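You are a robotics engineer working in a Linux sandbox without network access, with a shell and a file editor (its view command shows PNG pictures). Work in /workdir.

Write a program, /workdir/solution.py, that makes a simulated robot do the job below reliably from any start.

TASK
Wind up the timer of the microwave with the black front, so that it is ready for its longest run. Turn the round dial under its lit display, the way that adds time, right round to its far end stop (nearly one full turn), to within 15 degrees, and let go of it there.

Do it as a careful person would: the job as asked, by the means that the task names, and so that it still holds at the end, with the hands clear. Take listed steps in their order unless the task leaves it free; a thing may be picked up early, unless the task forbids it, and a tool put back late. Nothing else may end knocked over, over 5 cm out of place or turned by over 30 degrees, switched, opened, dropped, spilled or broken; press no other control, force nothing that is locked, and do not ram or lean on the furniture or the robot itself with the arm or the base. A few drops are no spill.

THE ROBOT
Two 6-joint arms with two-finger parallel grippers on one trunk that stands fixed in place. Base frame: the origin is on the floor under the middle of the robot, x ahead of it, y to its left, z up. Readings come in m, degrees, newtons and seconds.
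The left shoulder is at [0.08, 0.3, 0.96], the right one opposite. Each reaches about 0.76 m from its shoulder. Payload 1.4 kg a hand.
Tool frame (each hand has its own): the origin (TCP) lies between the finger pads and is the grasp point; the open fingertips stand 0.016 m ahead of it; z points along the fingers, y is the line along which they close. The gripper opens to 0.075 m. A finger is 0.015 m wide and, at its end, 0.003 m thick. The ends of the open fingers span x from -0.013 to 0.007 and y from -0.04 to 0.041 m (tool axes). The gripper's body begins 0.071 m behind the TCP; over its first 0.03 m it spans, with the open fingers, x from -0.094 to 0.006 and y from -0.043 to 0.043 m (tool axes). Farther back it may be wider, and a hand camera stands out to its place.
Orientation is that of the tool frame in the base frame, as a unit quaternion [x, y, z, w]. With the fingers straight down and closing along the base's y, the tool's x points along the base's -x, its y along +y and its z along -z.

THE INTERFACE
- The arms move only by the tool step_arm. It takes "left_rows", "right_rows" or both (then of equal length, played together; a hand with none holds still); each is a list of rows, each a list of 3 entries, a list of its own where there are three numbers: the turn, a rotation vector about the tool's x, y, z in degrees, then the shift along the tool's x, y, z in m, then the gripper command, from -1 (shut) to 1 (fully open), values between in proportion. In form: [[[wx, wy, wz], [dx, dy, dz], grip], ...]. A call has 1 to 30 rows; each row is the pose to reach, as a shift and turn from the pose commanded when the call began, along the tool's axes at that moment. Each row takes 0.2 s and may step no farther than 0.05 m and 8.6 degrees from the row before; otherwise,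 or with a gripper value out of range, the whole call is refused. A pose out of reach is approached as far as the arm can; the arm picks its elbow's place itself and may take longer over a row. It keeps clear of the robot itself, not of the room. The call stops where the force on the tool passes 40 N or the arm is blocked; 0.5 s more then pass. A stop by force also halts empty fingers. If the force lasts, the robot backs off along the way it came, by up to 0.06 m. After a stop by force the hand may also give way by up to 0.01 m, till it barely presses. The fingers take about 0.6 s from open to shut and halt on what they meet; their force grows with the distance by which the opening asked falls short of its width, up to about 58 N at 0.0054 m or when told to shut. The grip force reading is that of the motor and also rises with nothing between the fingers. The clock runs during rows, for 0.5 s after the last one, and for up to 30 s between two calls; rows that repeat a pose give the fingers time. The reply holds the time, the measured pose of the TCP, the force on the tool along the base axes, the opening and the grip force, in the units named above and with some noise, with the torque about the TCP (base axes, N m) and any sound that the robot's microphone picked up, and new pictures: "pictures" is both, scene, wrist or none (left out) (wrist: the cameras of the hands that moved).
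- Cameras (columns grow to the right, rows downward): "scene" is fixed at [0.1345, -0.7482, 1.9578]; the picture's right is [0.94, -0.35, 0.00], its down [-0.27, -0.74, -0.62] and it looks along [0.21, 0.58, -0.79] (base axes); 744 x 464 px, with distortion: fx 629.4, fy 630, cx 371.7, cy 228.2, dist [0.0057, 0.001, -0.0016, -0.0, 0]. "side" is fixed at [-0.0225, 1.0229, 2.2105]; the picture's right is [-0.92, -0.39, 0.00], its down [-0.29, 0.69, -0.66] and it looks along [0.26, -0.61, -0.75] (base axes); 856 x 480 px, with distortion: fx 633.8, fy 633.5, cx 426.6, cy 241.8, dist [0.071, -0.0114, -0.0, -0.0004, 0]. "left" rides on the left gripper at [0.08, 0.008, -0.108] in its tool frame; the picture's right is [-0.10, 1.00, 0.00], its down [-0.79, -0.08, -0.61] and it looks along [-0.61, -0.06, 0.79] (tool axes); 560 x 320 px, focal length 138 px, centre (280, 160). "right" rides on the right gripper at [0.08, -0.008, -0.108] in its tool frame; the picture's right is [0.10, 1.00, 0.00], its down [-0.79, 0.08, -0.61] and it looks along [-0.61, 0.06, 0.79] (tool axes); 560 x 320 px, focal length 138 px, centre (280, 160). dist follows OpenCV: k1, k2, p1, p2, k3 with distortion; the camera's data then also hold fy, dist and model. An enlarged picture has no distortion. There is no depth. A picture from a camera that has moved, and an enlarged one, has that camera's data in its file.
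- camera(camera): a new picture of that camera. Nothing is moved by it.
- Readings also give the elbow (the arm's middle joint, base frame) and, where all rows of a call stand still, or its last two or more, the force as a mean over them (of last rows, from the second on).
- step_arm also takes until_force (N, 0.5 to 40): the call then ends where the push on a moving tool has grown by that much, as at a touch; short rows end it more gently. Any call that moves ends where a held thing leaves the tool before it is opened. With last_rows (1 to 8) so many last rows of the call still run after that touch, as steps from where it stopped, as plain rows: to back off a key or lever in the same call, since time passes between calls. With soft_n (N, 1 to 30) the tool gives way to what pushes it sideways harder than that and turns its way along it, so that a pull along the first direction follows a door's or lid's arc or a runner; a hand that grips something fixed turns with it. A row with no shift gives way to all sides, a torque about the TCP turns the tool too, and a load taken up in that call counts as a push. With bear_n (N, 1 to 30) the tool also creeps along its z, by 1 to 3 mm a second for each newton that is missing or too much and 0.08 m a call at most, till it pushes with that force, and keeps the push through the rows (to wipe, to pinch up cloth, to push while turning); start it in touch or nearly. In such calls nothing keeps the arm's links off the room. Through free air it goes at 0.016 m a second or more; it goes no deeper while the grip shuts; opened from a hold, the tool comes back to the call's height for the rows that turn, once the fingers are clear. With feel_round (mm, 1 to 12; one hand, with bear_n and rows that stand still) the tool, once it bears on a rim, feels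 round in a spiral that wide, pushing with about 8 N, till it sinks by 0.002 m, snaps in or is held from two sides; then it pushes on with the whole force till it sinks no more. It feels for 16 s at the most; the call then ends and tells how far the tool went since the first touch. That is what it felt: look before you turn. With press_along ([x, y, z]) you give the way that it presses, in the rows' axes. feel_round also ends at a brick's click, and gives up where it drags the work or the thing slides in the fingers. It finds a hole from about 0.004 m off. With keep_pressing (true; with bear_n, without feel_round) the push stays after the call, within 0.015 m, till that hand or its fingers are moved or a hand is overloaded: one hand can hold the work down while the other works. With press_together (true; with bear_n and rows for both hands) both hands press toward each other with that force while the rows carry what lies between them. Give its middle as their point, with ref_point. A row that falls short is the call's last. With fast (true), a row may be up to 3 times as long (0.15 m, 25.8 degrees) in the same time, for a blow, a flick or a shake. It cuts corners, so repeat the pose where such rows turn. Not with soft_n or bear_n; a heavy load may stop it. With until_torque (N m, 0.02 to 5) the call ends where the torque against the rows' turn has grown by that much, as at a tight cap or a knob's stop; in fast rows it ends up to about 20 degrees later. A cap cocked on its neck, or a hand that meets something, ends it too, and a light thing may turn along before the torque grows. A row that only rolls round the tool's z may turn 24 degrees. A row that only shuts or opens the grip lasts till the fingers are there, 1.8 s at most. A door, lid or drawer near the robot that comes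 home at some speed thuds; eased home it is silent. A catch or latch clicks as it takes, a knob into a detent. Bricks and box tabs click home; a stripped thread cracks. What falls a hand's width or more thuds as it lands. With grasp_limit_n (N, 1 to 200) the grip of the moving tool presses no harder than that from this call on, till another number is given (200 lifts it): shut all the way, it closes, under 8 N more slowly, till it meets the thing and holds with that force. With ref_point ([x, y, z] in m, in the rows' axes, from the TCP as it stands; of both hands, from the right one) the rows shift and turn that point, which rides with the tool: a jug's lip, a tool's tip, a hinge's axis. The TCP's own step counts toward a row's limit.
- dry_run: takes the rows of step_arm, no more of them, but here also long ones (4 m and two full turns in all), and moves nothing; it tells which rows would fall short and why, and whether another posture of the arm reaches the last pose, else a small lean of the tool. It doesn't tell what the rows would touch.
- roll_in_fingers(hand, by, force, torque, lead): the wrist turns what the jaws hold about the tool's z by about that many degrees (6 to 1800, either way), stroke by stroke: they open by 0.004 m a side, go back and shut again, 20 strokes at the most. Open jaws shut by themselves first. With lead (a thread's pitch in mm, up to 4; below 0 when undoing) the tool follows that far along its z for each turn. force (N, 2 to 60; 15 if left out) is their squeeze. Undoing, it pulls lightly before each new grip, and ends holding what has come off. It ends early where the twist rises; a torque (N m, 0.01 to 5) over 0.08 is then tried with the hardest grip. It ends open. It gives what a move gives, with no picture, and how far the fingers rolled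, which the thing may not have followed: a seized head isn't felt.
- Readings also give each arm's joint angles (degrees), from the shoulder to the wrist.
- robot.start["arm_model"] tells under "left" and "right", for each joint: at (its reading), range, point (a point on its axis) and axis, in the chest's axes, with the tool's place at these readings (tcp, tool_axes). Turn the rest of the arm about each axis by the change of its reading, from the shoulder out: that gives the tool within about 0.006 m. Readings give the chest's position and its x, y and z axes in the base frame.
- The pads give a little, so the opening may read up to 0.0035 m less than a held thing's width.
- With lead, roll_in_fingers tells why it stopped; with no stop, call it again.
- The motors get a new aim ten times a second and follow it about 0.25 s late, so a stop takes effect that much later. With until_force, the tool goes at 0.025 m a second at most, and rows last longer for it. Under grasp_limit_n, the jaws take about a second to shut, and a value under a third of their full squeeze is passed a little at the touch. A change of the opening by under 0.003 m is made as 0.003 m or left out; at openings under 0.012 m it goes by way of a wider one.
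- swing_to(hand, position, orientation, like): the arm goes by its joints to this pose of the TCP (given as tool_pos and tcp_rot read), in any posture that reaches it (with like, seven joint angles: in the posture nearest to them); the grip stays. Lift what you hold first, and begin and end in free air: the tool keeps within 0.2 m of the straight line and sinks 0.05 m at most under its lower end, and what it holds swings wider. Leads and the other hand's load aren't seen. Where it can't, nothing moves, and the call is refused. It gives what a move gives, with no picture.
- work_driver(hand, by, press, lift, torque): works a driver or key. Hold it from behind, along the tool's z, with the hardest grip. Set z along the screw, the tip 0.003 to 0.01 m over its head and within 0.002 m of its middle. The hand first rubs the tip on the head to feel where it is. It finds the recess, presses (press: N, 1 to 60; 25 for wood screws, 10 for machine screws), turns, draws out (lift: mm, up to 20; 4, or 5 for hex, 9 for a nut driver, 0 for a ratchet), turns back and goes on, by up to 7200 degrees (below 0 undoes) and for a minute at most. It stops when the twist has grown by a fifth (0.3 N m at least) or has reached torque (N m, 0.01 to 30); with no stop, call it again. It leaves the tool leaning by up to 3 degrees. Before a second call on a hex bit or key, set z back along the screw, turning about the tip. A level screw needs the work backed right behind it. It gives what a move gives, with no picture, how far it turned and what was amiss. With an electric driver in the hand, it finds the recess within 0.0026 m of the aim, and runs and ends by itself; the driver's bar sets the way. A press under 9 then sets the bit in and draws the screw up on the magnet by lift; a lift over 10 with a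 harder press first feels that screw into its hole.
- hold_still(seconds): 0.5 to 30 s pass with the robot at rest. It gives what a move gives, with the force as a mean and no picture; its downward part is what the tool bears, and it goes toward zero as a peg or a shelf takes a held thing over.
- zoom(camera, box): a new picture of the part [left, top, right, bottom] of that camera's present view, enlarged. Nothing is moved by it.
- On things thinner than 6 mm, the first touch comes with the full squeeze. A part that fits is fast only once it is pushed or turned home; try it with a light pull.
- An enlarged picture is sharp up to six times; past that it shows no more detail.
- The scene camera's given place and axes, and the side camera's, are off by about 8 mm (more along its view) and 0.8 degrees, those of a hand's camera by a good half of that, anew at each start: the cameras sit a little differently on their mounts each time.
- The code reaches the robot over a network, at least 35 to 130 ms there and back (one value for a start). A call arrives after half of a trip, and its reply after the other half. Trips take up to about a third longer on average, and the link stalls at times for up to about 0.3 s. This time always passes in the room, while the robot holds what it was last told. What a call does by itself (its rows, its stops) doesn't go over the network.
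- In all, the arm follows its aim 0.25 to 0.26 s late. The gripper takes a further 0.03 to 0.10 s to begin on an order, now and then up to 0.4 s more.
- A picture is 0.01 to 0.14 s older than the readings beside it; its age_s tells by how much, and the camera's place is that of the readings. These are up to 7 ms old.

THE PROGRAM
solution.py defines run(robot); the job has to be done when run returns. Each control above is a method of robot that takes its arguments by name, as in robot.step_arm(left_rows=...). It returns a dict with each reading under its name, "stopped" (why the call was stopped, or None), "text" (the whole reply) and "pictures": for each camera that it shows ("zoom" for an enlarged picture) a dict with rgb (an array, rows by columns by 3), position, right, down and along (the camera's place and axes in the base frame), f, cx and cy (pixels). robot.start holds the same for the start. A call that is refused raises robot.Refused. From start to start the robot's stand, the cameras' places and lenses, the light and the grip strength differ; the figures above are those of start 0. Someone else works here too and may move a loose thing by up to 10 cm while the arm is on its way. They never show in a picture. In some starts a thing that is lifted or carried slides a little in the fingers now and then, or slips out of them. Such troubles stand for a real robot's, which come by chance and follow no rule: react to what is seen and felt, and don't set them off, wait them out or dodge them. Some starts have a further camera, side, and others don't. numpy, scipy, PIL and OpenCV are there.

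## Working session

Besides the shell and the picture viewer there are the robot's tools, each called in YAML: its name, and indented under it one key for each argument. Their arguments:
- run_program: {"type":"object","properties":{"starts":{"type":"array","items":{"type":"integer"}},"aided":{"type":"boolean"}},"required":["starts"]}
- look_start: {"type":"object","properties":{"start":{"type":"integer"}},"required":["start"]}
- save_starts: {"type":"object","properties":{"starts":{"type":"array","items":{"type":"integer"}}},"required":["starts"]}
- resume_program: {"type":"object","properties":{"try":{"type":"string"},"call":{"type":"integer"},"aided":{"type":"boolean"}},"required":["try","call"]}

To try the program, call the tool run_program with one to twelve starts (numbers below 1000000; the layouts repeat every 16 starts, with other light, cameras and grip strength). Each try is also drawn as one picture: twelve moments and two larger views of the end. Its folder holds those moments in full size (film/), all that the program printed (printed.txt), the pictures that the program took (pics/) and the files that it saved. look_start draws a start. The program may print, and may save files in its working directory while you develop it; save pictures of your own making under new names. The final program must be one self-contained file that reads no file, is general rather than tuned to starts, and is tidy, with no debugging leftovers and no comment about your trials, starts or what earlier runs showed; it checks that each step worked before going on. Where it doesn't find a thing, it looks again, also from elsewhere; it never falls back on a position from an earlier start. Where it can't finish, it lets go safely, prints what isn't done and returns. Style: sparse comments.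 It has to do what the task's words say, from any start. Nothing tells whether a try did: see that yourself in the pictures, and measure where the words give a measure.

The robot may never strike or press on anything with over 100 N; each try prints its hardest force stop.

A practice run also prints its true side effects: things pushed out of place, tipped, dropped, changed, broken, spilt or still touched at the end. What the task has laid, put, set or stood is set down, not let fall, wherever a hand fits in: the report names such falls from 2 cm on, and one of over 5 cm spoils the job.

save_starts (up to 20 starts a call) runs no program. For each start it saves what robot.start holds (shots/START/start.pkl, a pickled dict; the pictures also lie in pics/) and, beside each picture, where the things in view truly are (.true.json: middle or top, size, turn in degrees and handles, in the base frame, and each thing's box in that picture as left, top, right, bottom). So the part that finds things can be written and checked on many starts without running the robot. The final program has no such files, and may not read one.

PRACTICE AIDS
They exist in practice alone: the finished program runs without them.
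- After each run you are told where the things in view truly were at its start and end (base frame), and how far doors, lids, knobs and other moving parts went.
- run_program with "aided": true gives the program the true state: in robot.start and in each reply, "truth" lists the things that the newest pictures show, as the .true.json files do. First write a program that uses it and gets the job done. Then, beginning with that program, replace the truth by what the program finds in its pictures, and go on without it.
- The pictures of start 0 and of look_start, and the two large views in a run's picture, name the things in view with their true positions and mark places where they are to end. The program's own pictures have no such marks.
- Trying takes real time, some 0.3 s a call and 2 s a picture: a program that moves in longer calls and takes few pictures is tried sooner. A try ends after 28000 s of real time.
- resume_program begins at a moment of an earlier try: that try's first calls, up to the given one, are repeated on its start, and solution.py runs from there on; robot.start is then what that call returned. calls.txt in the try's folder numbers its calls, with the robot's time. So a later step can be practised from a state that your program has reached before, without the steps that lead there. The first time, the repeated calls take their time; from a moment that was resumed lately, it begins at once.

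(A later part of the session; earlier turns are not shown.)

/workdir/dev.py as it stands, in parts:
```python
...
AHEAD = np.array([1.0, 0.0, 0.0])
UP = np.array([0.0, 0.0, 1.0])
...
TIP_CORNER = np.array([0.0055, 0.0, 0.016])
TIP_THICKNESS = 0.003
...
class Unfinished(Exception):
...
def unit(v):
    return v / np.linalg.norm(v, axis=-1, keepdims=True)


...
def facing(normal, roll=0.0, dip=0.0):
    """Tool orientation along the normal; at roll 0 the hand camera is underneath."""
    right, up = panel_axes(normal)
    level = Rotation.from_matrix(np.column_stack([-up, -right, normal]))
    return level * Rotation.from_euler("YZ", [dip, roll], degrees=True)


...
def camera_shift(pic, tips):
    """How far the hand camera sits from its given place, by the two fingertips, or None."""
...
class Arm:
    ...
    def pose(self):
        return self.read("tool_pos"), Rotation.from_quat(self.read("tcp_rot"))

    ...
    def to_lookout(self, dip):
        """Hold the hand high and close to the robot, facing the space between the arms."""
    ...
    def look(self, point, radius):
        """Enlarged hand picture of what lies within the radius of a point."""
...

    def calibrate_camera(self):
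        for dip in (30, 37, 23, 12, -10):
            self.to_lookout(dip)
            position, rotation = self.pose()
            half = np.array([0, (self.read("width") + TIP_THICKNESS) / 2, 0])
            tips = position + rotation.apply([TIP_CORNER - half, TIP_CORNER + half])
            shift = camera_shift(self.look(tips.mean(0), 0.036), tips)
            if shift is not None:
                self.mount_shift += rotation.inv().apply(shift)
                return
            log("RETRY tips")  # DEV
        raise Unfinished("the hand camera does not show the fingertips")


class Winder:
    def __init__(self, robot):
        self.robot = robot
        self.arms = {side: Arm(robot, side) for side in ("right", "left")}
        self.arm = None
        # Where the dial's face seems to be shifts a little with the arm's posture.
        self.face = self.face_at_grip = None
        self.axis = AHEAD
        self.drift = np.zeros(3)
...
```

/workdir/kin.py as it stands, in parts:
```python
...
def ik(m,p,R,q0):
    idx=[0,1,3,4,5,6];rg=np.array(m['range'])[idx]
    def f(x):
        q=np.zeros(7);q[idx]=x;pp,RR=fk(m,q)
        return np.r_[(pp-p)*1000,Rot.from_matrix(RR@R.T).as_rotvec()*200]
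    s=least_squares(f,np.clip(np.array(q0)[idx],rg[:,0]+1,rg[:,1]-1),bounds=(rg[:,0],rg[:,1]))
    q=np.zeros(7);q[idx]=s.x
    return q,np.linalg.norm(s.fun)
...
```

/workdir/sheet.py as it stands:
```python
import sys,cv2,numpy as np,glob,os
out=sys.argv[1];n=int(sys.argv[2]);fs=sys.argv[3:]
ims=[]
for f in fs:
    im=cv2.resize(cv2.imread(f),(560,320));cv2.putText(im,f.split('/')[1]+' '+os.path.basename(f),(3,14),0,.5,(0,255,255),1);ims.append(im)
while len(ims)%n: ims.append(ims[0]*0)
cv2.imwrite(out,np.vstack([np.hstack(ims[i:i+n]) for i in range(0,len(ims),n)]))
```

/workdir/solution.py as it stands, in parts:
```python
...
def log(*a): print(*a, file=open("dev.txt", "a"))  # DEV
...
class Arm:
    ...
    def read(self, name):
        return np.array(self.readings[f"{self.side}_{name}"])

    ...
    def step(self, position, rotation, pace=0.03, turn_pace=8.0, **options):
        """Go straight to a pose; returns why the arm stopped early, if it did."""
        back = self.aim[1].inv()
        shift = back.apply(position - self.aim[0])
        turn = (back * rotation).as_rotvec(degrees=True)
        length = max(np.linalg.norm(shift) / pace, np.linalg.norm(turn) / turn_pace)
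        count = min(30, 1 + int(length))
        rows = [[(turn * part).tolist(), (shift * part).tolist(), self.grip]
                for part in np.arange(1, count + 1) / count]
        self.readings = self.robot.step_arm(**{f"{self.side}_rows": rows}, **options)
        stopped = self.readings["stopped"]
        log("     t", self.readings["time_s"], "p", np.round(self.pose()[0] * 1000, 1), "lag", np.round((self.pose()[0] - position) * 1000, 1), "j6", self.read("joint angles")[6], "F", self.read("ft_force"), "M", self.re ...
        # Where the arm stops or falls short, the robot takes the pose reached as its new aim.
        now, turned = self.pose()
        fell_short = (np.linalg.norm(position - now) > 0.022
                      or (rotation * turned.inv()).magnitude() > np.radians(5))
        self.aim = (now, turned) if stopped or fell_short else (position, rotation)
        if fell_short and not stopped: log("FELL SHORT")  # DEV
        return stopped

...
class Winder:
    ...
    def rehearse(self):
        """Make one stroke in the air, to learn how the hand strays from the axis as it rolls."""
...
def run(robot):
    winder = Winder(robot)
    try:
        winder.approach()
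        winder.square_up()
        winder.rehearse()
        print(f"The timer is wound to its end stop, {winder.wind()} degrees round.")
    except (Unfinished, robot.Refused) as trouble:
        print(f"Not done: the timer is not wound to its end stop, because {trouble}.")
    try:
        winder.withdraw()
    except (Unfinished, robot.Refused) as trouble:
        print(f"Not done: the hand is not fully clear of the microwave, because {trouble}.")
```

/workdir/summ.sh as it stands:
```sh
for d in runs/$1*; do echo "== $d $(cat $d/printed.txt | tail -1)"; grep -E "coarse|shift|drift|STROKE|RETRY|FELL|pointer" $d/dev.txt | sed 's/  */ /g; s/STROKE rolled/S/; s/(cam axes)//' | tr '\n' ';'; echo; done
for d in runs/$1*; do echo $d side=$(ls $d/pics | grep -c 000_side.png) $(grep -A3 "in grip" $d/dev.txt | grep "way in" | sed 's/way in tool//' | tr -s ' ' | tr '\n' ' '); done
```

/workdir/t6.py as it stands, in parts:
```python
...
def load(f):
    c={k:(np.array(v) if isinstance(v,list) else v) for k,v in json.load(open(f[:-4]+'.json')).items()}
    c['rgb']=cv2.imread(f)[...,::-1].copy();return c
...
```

```bash
cd /workdir && head -30 runs/009_start32/dev.txt | cut -c1-130; tail -8 runs/009_start32/dev.txt | cut -c1-130; cat kin.py | head -40
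```

```text
     t 1.2 p [ 292.2 -301.7  950.7] lag [-2.8 -0.4 -3.7] j6 -0.3 F [ 0.3 -0.5 -2.7] M [ 0.   -0.05 -0.02] w 0.0749 0.0 
     t 3.3 p [ 303.2 -301.8 1101.3] lag [-1.8 -0.5 -3.1] j6 -0.4 F [-1.8  0.6 -4.1] M [-0.03 -0.01 -0.1 ] w 0.0749 0.1 
     t 5.7 p [ 406.4 -146.1 1270.4] lag [-0.1 -2.1  1.1] j6 0.2 F [-2.8 -1.7 -8.9] M [ 0.05 -0.06 -0.05] w 0.0749 0.0 
   display 40 639 1.033
coarse right [ 607.  -15. 1047.]
     t 6.9 p [ 406.5 -146.1 1270.4] lag [-0.  -2.1  1.1] j6 0.3 F [-1.7 -1.6 -5.3] M [ 0.06 -0.04 -0.06] w 0.0749 0.1 
   shift(cam axes) [ 3.4 -2.4 -2.5] 2 5
RETRY tips
     t 8.1 p [ 405.6 -145.4 1269.4] lag [-0.9 -1.4  0.1] j6 0.1 F [-0.8 -2.6 -2. ] M [ 0.08 -0.05 -0.06] w 0.0749 0.0 
   shift(cam axes) [ 3.1 -1.9 -4.7] 11 11
   display 39 590 1.033
coarse right [ 608.  -15. 1045.]
     t 12.1 p [ 473.7  -14.5 1078. ] lag [6.2 0.5 1.4] j6 95.2 F [-1.6 -2.9  1.2] M [-0.14  0.02 -0.02] w 0.0749 0.0 
   display 66 1418 0.991
coarse right [ 622.  -14. 1045.]
   rim 0.99 [ 619.   -10.6 1046.5] 
   way in tool [  2.4 -36.4 137.2]
     t 13.8 p [ 536.8   -4.6 1053.4] lag [4.8 3.1 6.5] j6 95.7 F [-6.  -3.3  2.1] M [-0.09  0.06 -0.02] w 0.0749 0.1 
   rim 1.0 [ 619.7  -13.6 1048.4] [-0.4 -1.3]
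   way in tool [-6.7 -6.8 75.7]
     t 15.8 p [ 559.6   -6.4 1047.9] lag [ 6.9  4.4 -0.1] j6 50.6 F [ 0.6  1.1 -1.8] M [ 0.08 -0.02  0.01] w 0.0749 0.1 
   rim 0.97 [ 619.5  -13.4 1051.7] [ 0.1 -0.2]
   way in tool [-4.4 -1.5 52.9]
     t 18.2 p [ 568.7  -11.8 1059.9] lag [ 6.2  1.2 10.5] j6 5.1 F [-1.3 -1.9  2.2] M [0.07 0.09 0.09] w 0.0749 0.0 
     t 19.4 p [ 578.2   -9.5 1052. ] lag [ 4.1  4.6 11.7] j6 5.0 F [-4.6 -2.  -0.2] M [ 0.02 -0.01 -0.03] w 0.0749 0.1 
     t 20.2 p [ 582.6  -14.2 1048.7] lag [ 4.8  2.9 10.8] j6 5.0 F [-4.3 -3.4 -0.3] M [ 0.   -0.04 -0.03] w 0.0749 0.0 
   rim 0.99 [ 620.3  -11.4 1053. ] 
   way in tool [-1.5  3.5 30.6]
     t 24.9 p [ 585.4  -11.8 1052.4] lag [ 7.6  5.3 14.5] j6 97.0 F [2.1 1.4 1.8] M [-0.07 -0.04 -0.07] w 0.0749 0.0 
   rim 1.0 [ 618.1  -14.6 1049.5] 
     t 119.0 p [ 611.7  -12.2 1050.3] lag [ 0.1 -0.2 -0.4] j6 73.3 F [ 0.8  0.5 -0.8] M [-0.05 -0.05 -0.01] w 0.0749 0.1 
     t 120.6 p [ 565.8  -12.9 1044.3] lag [ 2.9 -1.  -7. ] j6 73.4 F [ 7.   4.3 -1.3] M [-0.09  0.11  0.05] w 0.0749 0.0 
     t 122.1 p [ 564.   -10.8 1062.3] lag [ 1.  -2.5  8.6] j6 97.6 F [ 0.7 -0.5  2.5] M [-0.12  0.1  -0.02] w 0.0749 0.0 
   rim 0.99 [ 616.9  -11.5 1049. ] 
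   way in tool [  1.  -12.8  46. ]
   pointer 332 112.9 0.3
STROKE rolled 69 True gained 59 wound 330
     t 124.8 p [ 472.3   -8.4 1051.1] lag [ 3.1 -0.3 -3.9] j6 97.8 F [ 4.5  2.1 -1.3] M [-0.05  0.03  0.06] w 0.0749 0.1 
import pickle,json,numpy as np
from scipy.spatial.transform import Rotation as Rot
from scipy.optimize import least_squares
def fk(m,q,pts=False):
    R=np.eye(3);t=np.zeros(3);P=[]
    for a,p,ax,qq in zip(m['at'],m['point'],m['axis'],q):
        P.append(R@np.array(p)+t)
        r=Rot.from_rotvec(np.array(ax)*np.radians(qq-a)).as_matrix()
        t=t+R@(np.array(p)-r@np.array(p));R=R@r
    if pts: return np.array(P)+[0,0,.96]
    return R@np.array(m['tcp'])+t+[0,0,.96],R@np.array(m['tool_axes']).T
def ik(m,p,R,q0):
    idx=[0,1,3,4,5,6];rg=np.array(m['range'])[idx]
    def f(x):
        q=np.zeros(7);q[idx]=x;pp,RR=fk(m,q)
        return np.r_[(pp-p)*1000,Rot.from_matrix(RR@R.T).as_rotvec()*200]
    s=least_squares(f,np.clip(np.array(q0)[idx],rg[:,0]+1,rg[:,1]-1),bounds=(rg[:,0],rg[:,1]))
    q=np.zeros(7);q[idx]=s.x
    return q,np.linalg.norm(s.fun)
R0=np.array([[0,0,-1],[0,1,0],[1,0,0.]]).T
if __name__=='__main__':
    np.set_printoptions(precision=1,suppress=True)
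    d=pickle.load(open('shots/0/start.pkl','rb'))
    for dial in [(.606,-.008),(.706,-.058),(.706,-.008),(.656,.042)]:
        for h in ['left','right']:
            m=d['arm_model'][h]
            for back in (0,0.15):
              for roll in ((-110,-60,0,60,110) if back==0 else (0,)):
                q,e=ik(m,np.array([dial[0]-back,dial[1],1.057]),R0@Rot.from_euler('z',roll,degrees=True).as_matrix(),[20,30,0,80,-20,90,0])
                print(dial,h,back,roll,q,round(e,1))
```

```bash
cd /workdir && python3 - <<'E'
s=open('runs/009_start32/solution.py').read()
s=s.replace('''        stopped = self.readings["stopped"]
''','''        stopped = self.readings["stopped"]
        log(list(self.readings), self.readings["text"])
''')
s=s.replace('''        self.readings = self.robot.step_arm(''','''        log("DRY", self.robot.dry_run(**{f"{self.side}_rows": rows})["text"])
        self.readings = self.robot.step_arm(''')
s=s.replace('''        winder.rehearse()
''','''        return
''')
open('solution.py','w').write(s)
E
```

```text
(no output)
```

run_program:
  starts: [32]
  aided: true

```text
start 32: the program ran to its end; ended at 17 s after 27 calls; force stops 0; side effects: none; picture: runs/010_start32/film.png
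truly, at the start (base frame, m): microwave time dial middle [0.613, -0.008, 1.057], turned to 0.0 degrees (shut 0.0, open 330.0); soup cup middle [0.5, -0.18, 0.938], turned -107.0 degrees; ladle middle [0.49, -0.4, 0.943], turned -90.0 degrees; top wrap drawer middle [0.574, -0.375, 0.736], slid to 0.0 (shut 0.0, open 0.4); soup kettle heat dial middle [0.628, -0.38, 0.952], turned to 210.0 degrees (shut 210.0, open 0.0); soup cup middle [0.5, -0.6, 0.938], turned 99.0 degrees; microwave door middle [0.638, 0.236, 1.051], turned to 0.0 degrees (shut 0.0, open 100.0); catering can middle [0.578, 0.27, 0.592], turned -94.0 degrees; microwave start button middle [0.622, -0.03, 0.949], slid to -0.0 (shut 0.0, open 0.002); bun steamer power switch middle [0.619, 0.58, 0.975], turned to -18.0 degrees (shut -18.0, open 18.0); microwave stop button middle [0.622, 0.014, 0.949], slid to -0.0 (shut 0.0, open 0.002)
truly, at the end (base frame, m): microwave time dial middle [0.613, -0.008, 1.057], turned to 0.0 degrees (shut 0.0, open 330.0); microwave stop button middle [0.622, 0.014, 0.949], slid to -0.0 (shut 0.0, open 0.002); microwave start button middle [0.622, -0.03, 0.949], slid to -0.0 (shut 0.0, open 0.002); soup cup middle [0.5, -0.18, 0.938], turned -107.0 degrees; microwave door middle [0.638, 0.236, 1.051], turned to 0.0 degrees (shut 0.0, open 100.0); microwave turntable middle [0.818, 0.228, 0.948], turned to 0.0 degrees (shut 0.0, open 90.0); soup kettle heat dial middle [0.628, -0.38, 0.952], turned to 210.0 degrees (shut 210.0, open 0.0); catering can middle [0.578, 0.27, 0.592], turned -94.0 degrees; bun steamer power switch middle [0.619, 0.58, 0.975], turned to -18.0 degrees (shut -18.0, open 18.0)
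truly, parts that move: microwave time dial turns from 0 (shut) to 330 (open) degrees: 0 at the start, 0 to 0 on the way, 0 at the end; top wrap drawer slides from 0 (shut) to 400 (open) mm: 0 at the start, 0 to 0 on the way, 0 at the end; soup kettle heat dial turns from 210 (shut) to 0 (open) degrees: 210 at the start, 210 to 210 on the way, 210 at the end; microwave door turns from 0 (shut) to 100 (open) degrees: 0 at the start, 0 to 0 on the way, 0 at the end; microwave start button slides from 0 (shut) to 2 (open) mm: -0 at the start, -0 to -0 on the way, -0 at the end; bun steamer power switch turns from -18 (shut) to 18 (open) degrees: -18 at the start, -18 to -18 on the way, -18 at the end; microwave stop button slides from 0 (shut) to 2 (open) mm: -0 at the start, -0 to -0 on the way, -0 at the end; microwave turntable turns from 0 (shut) to 90 (open) degrees: 0 at the start, 0 to 0 on the way, 0 at the end
```

```bash
cd /workdir && cp dev.py solution.py; grep -v -E "^(left_|right_|chest)" runs/010_start32/dev.txt | cut -c1-420 | sed "s/\['time_s.*\] //" | head -60
```

```text
DRY every row is in reach
['stopped', 'text', 'time_s', 'left_tool_pos', 'left_tcp_rot', 'left_ft_force', 'left_moment', 'left_width', 'left_grip_force', 'left_joint angles', 'left_elbow', 'right_tool_pos', 'right_tcp_rot', 'right_ft_force', 'right_moment', 'right_width', 'right_grip_force', 'right_joint angles', 'right_elbow', "right joints allow a turn about the tool's z of", 'chest position', 'chest axes', 'truth', 'pictures'] time_s: 1.3
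right joints allow a turn about the tool's z of: [120.0, -120.0]
     t 1.3 p [ 292.1 -301.7  950.9] lag [-2.9 -0.4 -3.5] j6 -0.3 F [ 0.1 -0.5 -2.8] M [ 0.   -0.05 -0.02] w 0.0749 0.0 
DRY every row is in reach
['stopped', 'text', 'time_s', 'left_tool_pos', 'left_tcp_rot', 'left_ft_force', 'left_moment', 'left_width', 'left_grip_force', 'left_joint angles', 'left_elbow', 'right_tool_pos', 'right_tcp_rot', 'right_ft_force', 'right_moment', 'right_width', 'right_grip_force', 'right_joint angles', 'right_elbow', "right joints allow a turn about the tool's z of", 'chest position', 'chest axes', 'truth', 'pictures'] time_s: 3.3
right joints allow a turn about the tool's z of: [130.0, -130.0]
     t 3.3 p [ 303.7 -301.3 1101. ] lag [-1.3  0.  -3.4] j6 -0.2 F [-2.2 -0.1 -4.9] M [ 0.01 -0.07 -0.05] w 0.0749 0.1 
DRY every row is in reach
['stopped', 'text', 'time_s', 'left_tool_pos', 'left_tcp_rot', 'left_ft_force', 'left_moment', 'left_width', 'left_grip_force', 'left_joint angles', 'left_elbow', 'right_tool_pos', 'right_tcp_rot', 'right_ft_force', 'right_moment', 'right_width', 'right_grip_force', 'right_joint angles', 'right_elbow', "right joints allow a turn about the tool's z of", 'chest position', 'chest axes', 'truth', 'pictures'] time_s: 5.9
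right joints allow a turn about the tool's z of: [120.0, -120.0]
     t 5.9 p [ 405.7 -145.7 1270.3] lag [-0.8 -1.7  1. ] j6 0.4 F [-2.7 -2.2 -9.1] M [ 0.06 -0.06  0.  ] w 0.0749 0.0 
   display 40 642 1.028
coarse right [ 609.  -14. 1046.]
DRY every row is in reach
['stopped', 'text', 'time_s', 'left_tool_pos', 'left_tcp_rot', 'left_ft_force', 'left_mean force', 'left_moment', 'left_width', 'left_grip_force', 'left_joint angles', 'left_elbow', 'right_tool_pos', 'right_tcp_rot', 'right_ft_force', 'right_mean force', 'right_moment', 'right_width', 'right_grip_force', 'right_joint angles', 'right_elbow', "right joints allow a turn about the tool's z of", 'chest position', 'chest a
right joints allow a turn about the tool's z of: [120.0, -120.0]
     t 7.2 p [ 405.8 -145.7 1270.3] lag [-0.7 -1.7  1. ] j6 0.4 F [-2.1 -1.9 -4.8] M [ 0.03 -0.05 -0.03] w 0.0749 0.0 
   shift(cam axes) [ 3.3 -2.3 -2.6] 2 5
RETRY tips
DRY every row is in reach
['stopped', 'text', 'time_s', 'left_tool_pos', 'left_tcp_rot', 'left_ft_force', 'left_moment', 'left_width', 'left_grip_force', 'left_joint angles', 'left_elbow', 'right_tool_pos', 'right_tcp_rot', 'right_ft_force', 'right_moment', 'right_width', 'right_grip_force', 'right_joint angles', 'right_elbow', "right joints allow a turn about the tool's z of", 'chest position', 'chest axes', 'truth', 'pictures'] time_s: 8.4
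right joints allow a turn about the tool's z of: [120.0, -120.0]
     t 8.4 p [ 406.6 -145.  1271.8] lag [ 0.1 -1.   2.5] j6 0.4 F [1.5 0.  1.7] M [ 0.02  0.04 -0.05] w 0.0749 0.1 
   shift(cam axes) [ 3.  -0.3 -4.8] 11 12
   display 40 596 1.034
coarse right [ 605.  -17. 1046.]
DRY every row is in reach
['stopped', 'text', 'time_s', 'left_tool_pos', 'left_tcp_rot', 'left_ft_force', 'left_moment', 'left_width', 'left_grip_force', 'left_joint angles', 'left_elbow', 'right_tool_pos', 'right_tcp_rot', 'right_ft_force', 'right_moment', 'right_width', 'right_grip_force', 'right_joint angles', 'right_elbow', "right joints allow a turn about the tool's z of", 'chest position', 'chest axes', 'truth', 'pictures'] time_s: 12.4
right joints allow a turn about the tool's z of: [20.0, -210.0]
     t 12.4 p [ 474.8  -13.3 1077.4] lag [5.5 1.  1.4] j6 95.4 F [-2.8 -1.9  1.1] M [-0.14  0.08  0.05] w 0.0749 0.0 
   display 68 1438 0.994
coarse right [ 622.  -15. 1045.]
   rim 1.0 [ 618.   -11.9 1046.3] 
   way in tool [ -0.  -35.3 135.2]
DRY every row is in reach
['stopped', 'text', 'time_s', 'left_tool_pos', 'left_tcp_rot', 'left_ft_force', 'left_moment', 'left_width', 'left_grip_force', 'left_joint angles', 'left_elbow', 'right_tool_pos', 'right_tcp_rot', 'right_ft_force', 'right_moment', 'right_width', 'right_grip_force', 'right_joint angles', 'right_elbow', "right joints allow a turn about the tool's z of", 'chest position', 'chest axes', 'truth', 'pictures'] time_s: 14.2
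right joints allow a turn about the tool's z of: [20.0, -210.0]
     t 14.2 p [ 535.4   -6.2 1053. ] lag [4.4 2.7 6.3] j6 95.6 F [-5.2 -3.7  1.4] M [-0.11  0.08 -0.03] w 0.0749 0.0 
   rim 1.0 [ 618.6  -15.1 1048.3] [-0.2 -1.3]
   way in tool [-6.7 -6.5 76. ]
DRY every row is in reach
['stopped', 'text', 'time_s', 'left_tool_pos', 'left_tcp_rot', 'left_ft_force', 'left_moment', 'left_width', 'left_grip_force', 'left_joint angles', 'left_elbow', 'right_tool_pos', 'right_tcp_rot', 'right_ft_force', 'right_moment', 'right_width', 'right_grip_force', 'right_joint angles', 'right_elbow', "right joints allow a turn about the tool's z of", 'chest position', 'chest axes', 'truth', 'pictures'] time_s: 16.5
right joints allow a turn about the tool's z of: [60.0, -160.0]
     t 16.5 p [ 557.9   -6.9 1047.3] lag [ 6.3  5.8 -0.5] j6 50.5 F [-2.7 -1.9 -2.5] M [ 0.06  0.01 -0.01] w 0.0749 0.0 
   rim 0.97 [ 618.4  -14.8 1052.4] [ 0.7 -0.4]
   way in tool [-6.3 -1.4 53.5]
```

```bash
cd /workdir && cat > t7.py <<'E'
from kin import *
from dev import *
np.set_printoptions(precision=1,suppress=True)
class R: start=pickle.load(open('shots/0/start.pkl','rb'))
for side in ('right','left'):
    a=Arm(R,side);m=R.start['arm_model'][side];print(m['range'])
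    heading = unit(np.array([1.0, -0.45 * np.sign(a.shoulder[1]), 0.0]))
    for dip in (-10,0,10,20,30,33,35,37,40):
        q,e=ik(m,a.shoulder + 0.38 * heading + 0.35 * UP,facing(heading,dip=dip).as_matrix(),[20,30,0,80,-20,90,0]);print(side,dip,q,round(e,1))
m=R.start['arm_model']['right']
for x,y,z,roll in ((.44,-.015,1.07,97),(.44,-.015,1.04,97),(.41,-.015,1.11,70),(.41,-.015,1.16,20),(.49,.044,1.05,97),(.73,0,1.04,97),(.73,0,1.04,5),(.70,0,1.09,97)):
    q,e=ik(m,np.array([x,y,z]),facing(AHEAD,roll).as_matrix(),[20,30,0,80,-20,90,roll]);print(x,y,z,roll,q,round(e,1))
E
python3 t7.py
```

```text
[[-148.0, 173.0], [-88.0, 118.0], [0.0, 0.0], [2.0, 175.0], [-88.0, 88.0], [2.0, 178.0], [-118.0, 118.0]]
right -10 [ 24.2 -28.1   0.  113.9  -5.8  90.    0. ] 0.0
right 0 [ 24.2 -23.8   0.  101.3  12.5  90.    0. ] 0.0
right 10 [ 24.2 -17.1   0.   86.7  30.4  90.    0. ] 0.0
right 20 [24.2 -7.9  0.  68.9 48.9 90.   0. ] 0.0
right 30 [24.2  5.7  0.  43.8 70.5 90.   0. ] 0.0
right 33 [24.2 12.6  0.  30.8 79.6 90.   0. ] 0.0
right 35 [24.2 19.7  0.  17.  88.  90.   0. ] 1.6
right 37 [24.2 19.2  0.  18.3 88.  90.   0. ] 6.9
right 40 [24.2 18.6  0.  20.1 88.  90.   0. ] 14.9
[[-148.0, 173.0], [-88.0, 118.0], [0.0, 0.0], [2.0, 175.0], [-88.0, 88.0], [2.0, 178.0], [-118.0, 118.0]]
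left -10 [ 24.2 -28.1   0.  113.9  -5.8  90.    0. ] 0.0
left 0 [ 24.2 -23.8   0.  101.4  12.4  90.   -0. ] 0.0
left 10 [ 24.2 -17.1   0.   86.7  30.4  90.   -0. ] 0.0
left 20 [24.2 -7.9  0.  69.  48.9 90.  -0. ] 0.0
left 30 [24.2  5.7  0.  43.8 70.4 90.  -0. ] 0.0
left 33 [24.2 12.6  0.  30.9 79.6 90.  -0. ] 0.0
left 35 [24.2 19.7  0.  17.  88.  90.  -0. ] 1.5
left 37 [24.2 19.2  0.  18.3 88.  90.  -0. ] 6.9
left 40 [24.2 18.6  0.  20.1 88.  90.  -0. ] 14.9
0.44 -0.015 1.07 97 [ 48.5   6.8   0.  135.6 -52.4 138.5  97. ] 0.0
0.44 -0.015 1.04 97 [ 48.5  12.1   0.  138.4 -60.4 138.5  97. ] 0.0
0.41 -0.015 1.11 70 [ 53.   -4.6   0.  131.3 -36.6 143.   70. ] 0.0
0.41 -0.015 1.16 20 [ 55.8  -4.1   0.  112.8 -18.8 145.8  20. ] 0.0
0.49 0.044 1.05 97 [ 48.7  24.1   0.  118.  -52.1 138.7  97. ] 0.0
0.73 0 1.04 97 [ 27.   59.    0.   58.8 -27.8 117.   97. ] 0.0
0.73 0 1.04 5 [ 30.5  64.5   0.   37.  -11.5 120.5   5. ] 0.0
0.7 0 1.09 97 [ 28.4  48.4   0.   66.9 -25.3 118.4  97. ] 0.0
```

```bash
cd /workdir && python3 - <<'E'
s=open('dev.py').read()
a=s.index("    def calibrate_camera(self):"); b=s.index("class Winder:")
print(s[a:b])
s=s[:a]+'''    def calibrate_camera(self):
        """Place the hand camera by the fingertips, seen against several backgrounds."""
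        shifts = []
        for dip in (30, 25, 20, 14, 4, -10):
            self.to_lookout(dip)
            position, rotation = self.pose()
            half = np.array([0, (self.read("width") + TIP_THICKNESS) / 2, 0])
            tips = position + rotation.apply([TIP_CORNER - half, TIP_CORNER + half])
            shift = camera_shift(self.look(tips.mean(0), 0.036), tips)
            if shift is not None:
                shifts.append(rotation.inv().apply(shift))
            else: log("RETRY tips")  # DEV
            if len(shifts) == 3:
                break
        if not shifts:
            raise Unfinished("the hand camera does not show the fingertips")
        self.mount_shift = np.median(shifts, 0)


'''+s[b:]
open('dev.py','w').write(s)
E
grep -n "corner" dev.py; cp dev.py solution.py; python3 -m py_compile solution.py && echo ok
```

```text
    def calibrate_camera(self):
        for dip in (30, 37, 23, 12, -10):
            self.to_lookout(dip)
            position, rotation = self.pose()
            half = np.array([0, (self.read("width") + TIP_THICKNESS) / 2, 0])
            tips = position + rotation.apply([TIP_CORNER - half, TIP_CORNER + half])
            shift = camera_shift(self.look(tips.mean(0), 0.036), tips)
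            if shift is not None:
                self.mount_shift += rotation.inv().apply(shift)
                return
            log("RETRY tips")  # DEV
        raise Unfinished("the hand camera does not show the fingertips")



240:    """Top points of the large dark shapes that rise from the picture's lower corners."""
242:    corner = int(0.38 * solid.shape[1])
243:    solid[:, corner:-corner] = 0
ok
```

run_program:
  starts: [100,101,102,103,105,107]

```text
start 100: the program ran to its end; ended at 113 s after 81 calls; force stops 0; side effects: none; picture: runs/011_start100/film.png
truly, at the start (base frame, m): microwave time dial middle [0.613, -0.008, 1.057], turned to 0.0 degrees (shut 0.0, open 330.0); soup cup middle [0.5, -0.18, 0.938], turned -107.0 degrees; ladle middle [0.49, -0.4, 0.943], turned -90.0 degrees; top wrap drawer middle [0.574, -0.375, 0.736], slid to 0.0 (shut 0.0, open 0.4); soup kettle heat dial middle [0.628, -0.38, 0.952], turned to 210.0 degrees (shut 210.0, open 0.0); soup cup middle [0.5, -0.6, 0.938], turned 99.0 degrees; microwave door middle [0.638, 0.236, 1.051], turned to 0.0 degrees (shut 0.0, open 100.0); catering can middle [0.578, 0.27, 0.592], turned -94.0 degrees; microwave start button middle [0.622, -0.03, 0.949], slid to -0.0 (shut 0.0, open 0.002); microwave stop button middle [0.622, 0.014, 0.949], slid to -0.0 (shut 0.0, open 0.002); bun steamer power switch middle [0.619, 0.58, 0.975], turned to -18.0 degrees (shut -18.0, open 18.0)
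truly, at the end (base frame, m): microwave time dial middle [0.613, -0.008, 1.057], turned to 330.0 degrees (shut 0.0, open 330.0); microwave stop button middle [0.622, 0.014, 0.949], slid to -0.0 (shut 0.0, open 0.002); microwave start button middle [0.622, -0.03, 0.949], slid to -0.0 (shut 0.0, open 0.002); soup cup middle [0.5, -0.18, 0.938], turned -107.0 degrees; microwave door middle [0.638, 0.236, 1.051], turned to 0.0 degrees (shut 0.0, open 100.0); catering can middle [0.578, 0.27, 0.592], turned -94.0 degrees; soup kettle heat dial middle [0.628, -0.38, 0.952], turned to 210.0 degrees (shut 210.0, open 0.0); bun steamer power switch middle [0.619, 0.58, 0.975], turned to -18.0 degrees (shut -18.0, open 18.0); microwave turntable middle [0.818, 0.228, 0.948], turned to 0.0 degrees (shut 0.0, open 90.0)
truly, parts that move: microwave time dial turns from 0 (shut) to 330 (open) degrees: 0 at the start, 0 to 330 on the way, 330 at the end; top wrap drawer slides from 0 (shut) to 400 (open) mm: 0 at the start, 0 to 0 on the way, 0 at the end; soup kettle heat dial turns from 210 (shut) to 0 (open) degrees: 210 at the start, 210 to 210 on the way, 210 at the end; microwave door turns from 0 (shut) to 100 (open) degrees: 0 at the start, 0 to 0 on the way, 0 at the end; microwave start button slides from 0 (shut) to 2 (open) mm: -0 at the start, -0 to -0 on the way, -0 at the end; microwave stop button slides from 0 (shut) to 2 (open) mm: -0 at the start, -0 to -0 on the way, -0 at the end; bun steamer power switch turns from -18 (shut) to 18 (open) degrees: -18 at the start, -18 to -18 on the way, -18 at the end; microwave turntable turns from 0 (shut) to 90 (open) degrees: 0 at the start, 0 to 0 on the way, 0 at the end
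The timer is wound to its end stop, 330 degrees round.

start 101: the program ran to its end; ended at 120 s after 82 calls; force stops 0; side effects: none; picture: runs/011_start101/film.png
truly, at the start (base frame, m): microwave time dial middle [0.713, -0.058, 1.057], turned to 0.0 degrees (shut 0.0, open 330.0); soup cup middle [0.6, -0.23, 0.938], turned -107.0 degrees; ladle middle [0.59, -0.45, 0.943], turned -90.0 degrees; top wrap drawer middle [0.674, -0.425, 0.736], slid to 0.0 (shut 0.0, open 0.4); soup kettle heat dial middle [0.728, -0.43, 0.952], turned to 210.0 degrees (shut 210.0, open 0.0); microwave door middle [0.738, 0.186, 1.051], turned to 0.0 degrees (shut 0.0, open 100.0); microwave start button middle [0.722, -0.08, 0.949], slid to -0.0 (shut 0.0, open 0.002); bun steamer power switch middle [0.719, 0.53, 0.975], turned to -18.0 degrees (shut -18.0, open 18.0); soup cup middle [0.6, -0.65, 0.938], turned 99.0 degrees; catering can middle [0.678, 0.22, 0.592], turned -94.0 degrees; microwave stop button middle [0.722, -0.036, 0.949], slid to -0.0 (shut 0.0, open 0.002); left can cupboard door middle [0.529, 0.474, 0.499], turned to 0.0 degrees (shut 0.0, open 100.0)
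truly, at the end (base frame, m): microwave time dial middle [0.713, -0.058, 1.057], turned to 329.7 degrees (shut 0.0, open 330.0); microwave start button middle [0.722, -0.08, 0.949], slid to -0.0 (shut 0.0, open 0.002); microwave stop button middle [0.722, -0.036, 0.949], slid to -0.0 (shut 0.0, open 0.002); soup cup middle [0.6, -0.23, 0.938], turned -107.0 degrees; microwave door middle [0.738, 0.186, 1.051], turned to 0.0 degrees (shut 0.0, open 100.0); bun steamer power switch middle [0.719, 0.53, 0.975], turned to -18.0 degrees (shut -18.0, open 18.0); catering can middle [0.678, 0.22, 0.592], turned -94.0 degrees; soup kettle heat dial middle [0.728, -0.43, 0.952], turned to 210.0 degrees (shut 210.0, open 0.0); microwave turntable middle [0.918, 0.178, 0.948], turned to 0.0 degrees (shut 0.0, open 90.0); left can cupboard door middle [0.529, 0.474, 0.499], turned to 0.0 degrees (shut 0.0, open 100.0)
truly, parts that move: microwave time dial turns from 0 (shut) to 330 (open) degrees: 0 at the start, 0 to 329.7 on the way, 329.7 at the end; top wrap drawer slides from 0 (shut) to 400 (open) mm: 0 at the start, 0 to 0 on the way, 0 at the end; soup kettle heat dial turns from 210 (shut) to 0 (open) degrees: 210 at the start, 210 to 210 on the way, 210 at the end; microwave door turns from 0 (shut) to 100 (open) degrees: 0 at the start, 0 to 0 on the way, 0 at the end; microwave start button slides from 0 (shut) to 2 (open) mm: -0 at the start, -0 to -0 on the way, -0 at the end; bun steamer power switch turns from -18 (shut) to 18 (open) degrees: -18 at the start, -18 to -18 on the way, -18 at the end; microwave stop button slides from 0 (shut) to 2 (open) mm: -0 at the start, -0 to -0 on the way, -0 at the end; left can cupboard door turns from 0 (shut) to 100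 (open) degrees: 0 at the start, 0 to 0 on the way, 0 at the end
The timer is wound to its end stop, 329 degrees round.

start 102: the program ran to its end; ended at 114 s after 81 calls; force stops 0; side effects: none; picture: runs/011_start102/film.png
truly, at the start (base frame, m): microwave time dial middle [0.713, -0.008, 1.057], turned to 0.0 degrees (shut 0.0, open 330.0); soup cup middle [0.6, -0.18, 0.938], turned -107.0 degrees; ladle middle [0.59, -0.4, 0.943], turned -90.0 degrees; top wrap drawer middle [0.674, -0.375, 0.736], slid to 0.0 (shut 0.0, open 0.4); soup kettle heat dial middle [0.728, -0.38, 0.952], turned to 210.0 degrees (shut 210.0, open 0.0); soup cup middle [0.6, -0.6, 0.938], turned 99.0 degrees; microwave door middle [0.738, 0.236, 1.051], turned to 0.0 degrees (shut 0.0, open 100.0); catering can middle [0.678, 0.27, 0.592], turned -94.0 degrees; microwave start button middle [0.722, -0.03, 0.949], slid to -0.0 (shut 0.0, open 0.002); bun steamer power switch middle [0.719, 0.58, 0.975], turned to -18.0 degrees (shut -18.0, open 18.0); microwave stop button middle [0.722, 0.014, 0.949], slid to -0.0 (shut 0.0, open 0.002)
truly, at the end (base frame, m): microwave time dial middle [0.713, -0.008, 1.057], turned to 329.7 degrees (shut 0.0, open 330.0); microwave stop button middle [0.722, 0.014, 0.949], slid to -0.0 (shut 0.0, open 0.002); microwave start button middle [0.722, -0.03, 0.949], slid to -0.0 (shut 0.0, open 0.002); soup cup middle [0.6, -0.18, 0.938], turned -107.0 degrees; microwave door middle [0.738, 0.236, 1.051], turned to 0.0 degrees (shut 0.0, open 100.0); catering can middle [0.678, 0.27, 0.592], turned -94.0 degrees; soup kettle heat dial middle [0.728, -0.38, 0.952], turned to 210.0 degrees (shut 210.0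, open 0.0); microwave turntable middle [0.918, 0.228, 0.948], turned to 0.0 degrees (shut 0.0, open 90.0); bun steamer power switch middle [0.719, 0.58, 0.975], turned to -18.0 degrees (shut -18.0, open 18.0)
truly, parts that move: microwave time dial turns from 0 (shut) to 330 (open) degrees: 0 at the start, 0 to 329.7 on the way, 329.7 at the end; top wrap drawer slides from 0 (shut) to 400 (open) mm: 0 at the start, 0 to 0 on the way, 0 at the end; soup kettle heat dial turns from 210 (shut) to 0 (open) degrees: 210 at the start, 210 to 210 on the way, 210 at the end; microwave door turns from 0 (shut) to 100 (open) degrees: 0 at the start, 0 to 0 on the way, 0 at the end; microwave start button slides from 0 (shut) to 2 (open) mm: -0 at the start, -0 to -0 on the way, -0 at the end; bun steamer power switch turns from -18 (shut) to 18 (open) degrees: -18 at the start, -18 to -18 on the way, -18 at the end; microwave stop button slides from 0 (shut) to 2 (open) mm: -0 at the start, -0 to -0 on the way, -0 at the end; microwave turntable turns from 0 (shut) to 90 (open) degrees: 0 at the start, 0 to 0 on the way, 0 at the end
The timer is wound to its end stop, 329 degrees round.

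start 103: the program ran to its end; ended at 116 s after 81 calls; force stops 0; side effects: none; picture: runs/011_start103/film.png
truly, at the start (base frame, m): microwave time dial middle [0.663, 0.042, 1.057], turned to 0.0 degrees (shut 0.0, open 330.0); ladle middle [0.54, -0.35, 0.943], turned -90.0 degrees; soup cup middle [0.55, -0.13, 0.938], turned -107.0 degrees; top wrap drawer middle [0.624, -0.325, 0.736], slid to 0.0 (shut 0.0, open 0.4); soup kettle heat dial middle [0.678, -0.33, 0.952], turned to 210.0 degrees (shut 210.0, open 0.0); soup cup middle [0.55, -0.55, 0.938], turned 99.0 degrees; microwave door middle [0.688, 0.286, 1.051], turned to 0.0 degrees (shut 0.0, open 100.0); microwave stop button middle [0.672, 0.064, 0.949], slid to -0.0 (shut 0.0, open 0.002); catering can middle [0.628, 0.32, 0.592], turned -94.0 degrees; microwave start button middle [0.672, 0.02, 0.949], slid to -0.0 (shut 0.0, open 0.002); right can cupboard door middle [0.479, 0.126, 0.499], turned to 0.0 degrees (shut 0.0, open 100.0); bun steamer power switch middle [0.669, 0.63, 0.975], turned to -18.0 degrees (shut -18.0, open 18.0)
truly, at the end (base frame, m): microwave time dial middle [0.663, 0.042, 1.057], turned to 329.5 degrees (shut 0.0, open 330.0); microwave start button middle [0.672, 0.02, 0.949], slid to -0.0 (shut 0.0, open 0.002); microwave stop button middle [0.672, 0.064, 0.949], slid to -0.0 (shut 0.0, open 0.002); soup cup middle [0.55, -0.13, 0.938], turned -107.0 degrees; microwave door middle [0.688, 0.286, 1.051], turned to 0.0 degrees (shut 0.0, open 100.0); catering can middle [0.628, 0.32, 0.592], turned -94.0 degrees; soup kettle heat dial middle [0.678, -0.33, 0.952], turned to 210.0 degrees (shut 210.0, open 0.0); right can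 cupboard door middle [0.479, 0.126, 0.499], turned to 0.0 degrees (shut 0.0, open 100.0); bun steamer power switch middle [0.669, 0.63, 0.975], turned to -18.0 degrees (shut -18.0, open 18.0); microwave turntable middle [0.868, 0.278, 0.948], turned to 0.0 degrees (shut 0.0, open 90.0)
truly, parts that move: microwave time dial turns from 0 (shut) to 330 (open) degrees: 0 at the start, 0 to 329.5 on the way, 329.5 at the end; top wrap drawer slides from 0 (shut) to 400 (open) mm: 0 at the start, 0 to 0 on the way, 0 at the end; soup kettle heat dial turns from 210 (shut) to 0 (open) degrees: 210 at the start, 210 to 210 on the way, 210 at the end; microwave door turns from 0 (shut) to 100 (open) degrees: 0 at the start, 0 to 0 on the way, 0 at the end; microwave stop button slides from 0 (shut) to 2 (open) mm: -0 at the start, -0 to -0 on the way, -0 at the end; microwave start button slides from 0 (shut) to 2 (open) mm: -0 at the start, -0 to -0 on the way, -0 at the end; right can cupboard door turns from 0 (shut) to 100 (open) degrees: 0 at the start, 0 to 0 on the way, 0 at the end; bun steamer power switch turns from -18 (shut) to 18 (open) degrees: -18 at the start, -18 to -18 on the way, -18 at the end
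The timer is wound to its end stop, 329 degrees round.

start 105: the program ran to its end; ended at 122 s after 91 calls; force stops 0; side effects: none; picture: runs/011_start105/film.png
truly, at the start (base frame, m): microwave time dial middle [0.713, -0.058, 1.057], turned to 0.0 degrees (shut 0.0, open 330.0); soup cup middle [0.6, -0.23, 0.938], turned -107.0 degrees; ladle middle [0.59, -0.45, 0.943], turned -90.0 degrees; top wrap drawer middle [0.674, -0.425, 0.736], slid to 0.0 (shut 0.0, open 0.4); soup kettle heat dial middle [0.728, -0.43, 0.952], turned to 210.0 degrees (shut 210.0, open 0.0); microwave door middle [0.738, 0.186, 1.051], turned to 0.0 degrees (shut 0.0, open 100.0); microwave start button middle [0.722, -0.08, 0.949], slid to -0.0 (shut 0.0, open 0.002); bun steamer power switch middle [0.719, 0.53, 0.975], turned to -18.0 degrees (shut -18.0, open 18.0); soup cup middle [0.6, -0.65, 0.938], turned 99.0 degrees; catering can middle [0.678, 0.22, 0.592], turned -94.0 degrees; microwave stop button middle [0.722, -0.036, 0.949], slid to -0.0 (shut 0.0, open 0.002); left can cupboard door middle [0.529, 0.474, 0.499], turned to 0.0 degrees (shut 0.0, open 100.0)
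truly, at the end (base frame, m): microwave time dial middle [0.713, -0.058, 1.057], turned to 329.3 degrees (shut 0.0, open 330.0); microwave start button middle [0.722, -0.08, 0.949], slid to -0.0 (shut 0.0, open 0.002); microwave stop button middle [0.722, -0.036, 0.949], slid to -0.0 (shut 0.0, open 0.002); soup cup middle [0.6, -0.23, 0.938], turned -107.0 degrees; microwave door middle [0.738, 0.186, 1.051], turned to 0.0 degrees (shut 0.0, open 100.0); bun steamer power switch middle [0.719, 0.53, 0.975], turned to -18.0 degrees (shut -18.0, open 18.0); catering can middle [0.678, 0.22, 0.592], turned -94.0 degrees; soup kettle heat dial middle [0.728, -0.43, 0.952], turned to 210.0 degrees (shut 210.0, open 0.0); microwave turntable middle [0.918, 0.178, 0.948], turned to 0.0 degrees (shut 0.0, open 90.0); left can cupboard door middle [0.529, 0.474, 0.499], turned to 0.0 degrees (shut 0.0, open 100.0)
truly, parts that move: microwave time dial turns from 0 (shut) to 330 (open) degrees: 0 at the start, 0 to 329.3 on the way, 329.3 at the end; top wrap drawer slides from 0 (shut) to 400 (open) mm: 0 at the start, 0 to 0 on the way, 0 at the end; soup kettle heat dial turns from 210 (shut) to 0 (open) degrees: 210 at the start, 210 to 210 on the way, 210 at the end; microwave door turns from 0 (shut) to 100 (open) degrees: 0 at the start, 0 to 0 on the way, 0 at the end; microwave start button slides from 0 (shut) to 2 (open) mm: -0 at the start, -0 to -0 on the way, -0 at the end; bun steamer power switch turns from -18 (shut) to 18 (open) degrees: -18 at the start, -18 to -18 on the way, -18 at the end; microwave stop button slides from 0 (shut) to 2 (open) mm: -0 at the start, -0 to -0 on the way, -0 at the end; left can cupboard door turns from 0 (shut) to 100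 (open) degrees: 0 at the start, 0 to 0 on the way, 0 at the end
The timer is wound to its end stop, 328 degrees round.

start 107: the program ran to its end; ended at 122 s after 84 calls; force stops 0; side effects: none; picture: runs/011_start107/film.png
truly, at the start (base frame, m): microwave time dial middle [0.663, 0.042, 1.057], turned to 0.0 degrees (shut 0.0, open 330.0); ladle middle [0.54, -0.35, 0.943], turned -90.0 degrees; soup cup middle [0.55, -0.13, 0.938], turned -107.0 degrees; top wrap drawer middle [0.624, -0.325, 0.736], slid to 0.0 (shut 0.0, open 0.4); soup kettle heat dial middle [0.678, -0.33, 0.952], turned to 210.0 degrees (shut 210.0, open 0.0); soup cup middle [0.55, -0.55, 0.938], turned 99.0 degrees; microwave door middle [0.688, 0.286, 1.051], turned to 0.0 degrees (shut 0.0, open 100.0); microwave stop button middle [0.672, 0.064, 0.949], slid to -0.0 (shut 0.0, open 0.002); catering can middle [0.628, 0.32, 0.592], turned -94.0 degrees; microwave start button middle [0.672, 0.02, 0.949], slid to -0.0 (shut 0.0, open 0.002); right can cupboard door middle [0.479, 0.126, 0.499], turned to 0.0 degrees (shut 0.0, open 100.0); bun steamer power switch middle [0.669, 0.63, 0.975], turned to -18.0 degrees (shut -18.0, open 18.0)
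truly, at the end (base frame, m): microwave time dial middle [0.663, 0.042, 1.057], turned to 329.5 degrees (shut 0.0, open 330.0); microwave stop button middle [0.672, 0.064, 0.949], slid to -0.0 (shut 0.0, open 0.002); microwave start button middle [0.672, 0.02, 0.949], slid to -0.0 (shut 0.0, open 0.002); soup cup middle [0.55, -0.13, 0.938], turned -107.0 degrees; microwave door middle [0.688, 0.286, 1.051], turned to 0.0 degrees (shut 0.0, open 100.0); catering can middle [0.628, 0.32, 0.592], turned -94.0 degrees; soup kettle heat dial middle [0.678, -0.33, 0.952], turned to 210.0 degrees (shut 210.0, open 0.0); right can cupboard door middle [0.479, 0.126, 0.499], turned to 0.0 degrees (shut 0.0, open 100.0); microwave turntable middle [0.868, 0.278, 0.948], turned to 0.0 degrees (shut 0.0, open 90.0); bun steamer power switch middle [0.669, 0.63, 0.975], turned to -18.0 degrees (shut -18.0, open 18.0)
truly, parts that move: microwave time dial turns from 0 (shut) to 330 (open) degrees: 0 at the start, 0 to 329.5 on the way, 329.5 at the end; top wrap drawer slides from 0 (shut) to 400 (open) mm: 0 at the start, 0 to 0 on the way, 0 at the end; soup kettle heat dial turns from 210 (shut) to 0 (open) degrees: 210 at the start, 210 to 210 on the way, 210 at the end; microwave door turns from 0 (shut) to 100 (open) degrees: 0 at the start, 0 to 0 on the way, 0 at the end; microwave stop button slides from 0 (shut) to 2 (open) mm: -0 at the start, -0 to -0 on the way, -0 at the end; microwave start button slides from 0 (shut) to 2 (open) mm: -0 at the start, -0 to -0 on the way, -0 at the end; right can cupboard door turns from 0 (shut) to 100 (open) degrees: 0 at the start, 0 to 0 on the way, 0 at the end; bun steamer power switch turns from -18 (shut) to 18 (open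) degrees: -18 at the start, -18 to -18 on the way, -18 at the end
The timer is wound to its end stop, 329 degrees round.
```

```bash
cd /workdir && ls runs | tail -7; bash summ.sh 011
```

```text
010_start32
011_start100
011_start101
011_start102
011_start103
011_start105
011_start107
== runs/011_start100 The timer is wound to its end stop, 330 degrees round.
coarse scene [ 602. -5. 1061.]; shift [ 0.1 -3.3 2.3] 19 22; shift [ 0.1 -2.9 2.4] 19 23; shift [-0.1 -3.4 3. ] 17 21;coarse right [ 609. -3. 1092.];coarse right [ 582. -13. 1079.];drift [-6.5 -2.6 -2. ]; pointer 5 46.8 -0.6; pointer 93 71.7 0.1;S 91 False gained 88 wound 88; pointer 183 119.6 0.3;S 91 False gained 90 wound 178; pointer 274 106.5 0.1;S 92 False gained 91 wound 269; pointer 335 87.0 -0.2;S 61 True gained 61 wound 330;
== runs/011_start101 The timer is wound to its end stop, 329 degrees round.
coarse scene [ 702. -68. 1061.]; shift [-3.7 1. -2.7] 17 22; shift [-3.4 1.2 -3.1] 14 17; shift [-3.3 1.1 -3.3] 7 7;coarse right [ 709. -48. 1060.];coarse right [ 705. -56. 1068.];drift [-5.2 0.7 -3.9]; pointer 3 49.6 -2.3; pointer 91 82.6 0.9;S 91 False gained 88 wound 88; pointer 181 129.3 0.5;S 92 False gained 90 wound 178; pointer 272 114.8 0.1;S 91 False gained 91 wound 269; pointer 332 104.8 -0.1;S 66 True gained 60 wound 329;
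== runs/011_start102 The timer is wound to its end stop, 329 degrees round.
coarse scene [ 710. -14. 1065.]; shift [1.1 4.1 5.1] 18 19; shift [0.9 4. 5.2] 17 20; shift [0.9 4. 5. ] 15 17;coarse right [ 711. -11. 1101.];coarse right [ 675. -0. 1090.];drift [-5.4 -0.6 -4.3]; pointer 3 38.4 -0.3; pointer 91 95.0 0.5;S 91 False gained 88 wound 88; pointer 181 135.8 -0.1;S 92 False gained 90 wound 178; pointer 272 112.9 -0.5;S 91 False gained 91 wound 269; pointer 332 94.7 0.3;S 67 True gained 60 wound 329;
== runs/011_start103 The timer is wound to its end stop, 329 degrees round.
coarse scene [ 644. 30. 1035.]; shift [-0.5 -2.6 1.1] 19 21; shift [-0.8 -2.9 1.2] 17 21; shift [-1.2 -1.8 1.4] 9 16;coarse right [ 652. 48. 1057.];coarse right [ 659. 41. 1058.];drift [-5.6 -0. -3.9]; pointer 2 57.7 -1.4; pointer 91 93.8 0.1;S 91 False gained 89 wound 89; pointer 181 126.1 0.4;S 91 False gained 90 wound 179; pointer 272 114.7 -0.1;S 91 False gained 91 wound 270;RETRY see; pointer 331 92.0 -0.1;S 66 True gained 59 wound 329;
== runs/011_start105 The timer is wound to its end stop, 328 degrees round.
coarse scene [ 701. -58. 1059.]; shift [ 1.6 -1.5 -4.6] 9 13; shift [ 2.2 -2.3 -2.2] 2 5;RETRY tips; shift [ 1.8 -1.6 -3.3] 2 4;RETRY tips; shift [ 5.1 -3. 7.8] 1 3;RETRY tips; shift [ 2. -1.8 -4. ] 7 8; shift [ 2. -1.6 -4.2] 14 17;coarse right [ 728. -58. 1026.];drift [ -1.5 4. -11.2]; pointer 359 53.5 -1.7; pointer 87 109.0 -0.4;S 92 False gained 88 wound 88; pointer 177 144.0 -0.1;S 92 False gained 90 wound 178; pointer 268 129.4 -0.2;S 92 False gained 91 wound 269; pointer 327 111.6 0.9;S 62 True gained 59 wound 328;
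== runs/011_start107 The timer is wound to its end stop, 329 degrees round.
coarse scene [ 656. 36. 1065.]; shift [ 4.2 -3.7 -3.1] 17 21; shift [ 4.4 -2.9 -2.8] 8 10; shift [ 4.5 -2.5 -3.1] 4 7;coarse right [ 669. 24. 1034.];coarse right [ 666. 38. 1036.];drift [-2.1 1.4 -5.9]; pointer 359 74.7 -0.5;RETRY see; pointer 88 99.7 -0.3;S 91 False gained 89 wound 89; pointer 178 139.4 0.1;S 92 False gained 90 wound 179;RETRY see; pointer 268 124.2 -0.3;S 92 False gained 90 wound 269; pointer 328 107.3 -0.1;S 64 True gained 60 wound 329;
runs/011_start100 side=1 [ 0.1 0.6 -1.9] [ 1.3 0.5 -2.8] [ 2.4 0.3 -3.5] [ 2.2 0.4 -2.1]
runs/011_start101 side=1 [ 2.7 0.5 -3.3] [-0.2 0.1 -3.3] [ 1.8 0.3 -3.8] [ 0.5 0.6 -3.4]
runs/011_start102 side=1 [ 3.9 0.7 -3.1] [ 4.1 1.1 -4. ] [ 2.6 0.9 -3.7] [ 0.4 1.1 -2.4]
runs/011_start103 side=1 [-0.3 0.4 -1.3] [ 1.3 0.4 -3.6] [ 0.4 0.5 -2.6]
runs/011_start105 side=1 [ 0.9 0.8 -3. ] [ 1.2 0.9 -1.8] [ 0.8 0.7 -2.8] [-1.3 0.8 -1.7]
runs/011_start107 side=1 [ 1.3 1.2 -1.4] [-1.5 0.8 -0.6]
```

```bash
cd /workdir && python3 sheet.py s.png 3 $(ls runs/011_start105/pics/*zoom.png | sed -n 2,7p); python3 - <<'E'
import glob,re,numpy as np
L=[(round(np.linalg.norm(np.array(re.search(r'lag \[(.*?)\]',l).group(1).split(),float)),1),f) for f in glob.glob('/workdir/runs/011*/dev.txt') for l in open(f) if ' F [' in l]
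print(sorted(L)[-3:])
E
```

```text
[(np.float64(16.5), '/workdir/runs/011_start105/dev.txt'), (np.float64(16.5), '/workdir/runs/011_start105/dev.txt'), (np.float64(17.4), '/workdir/runs/011_start105/dev.txt')]
```

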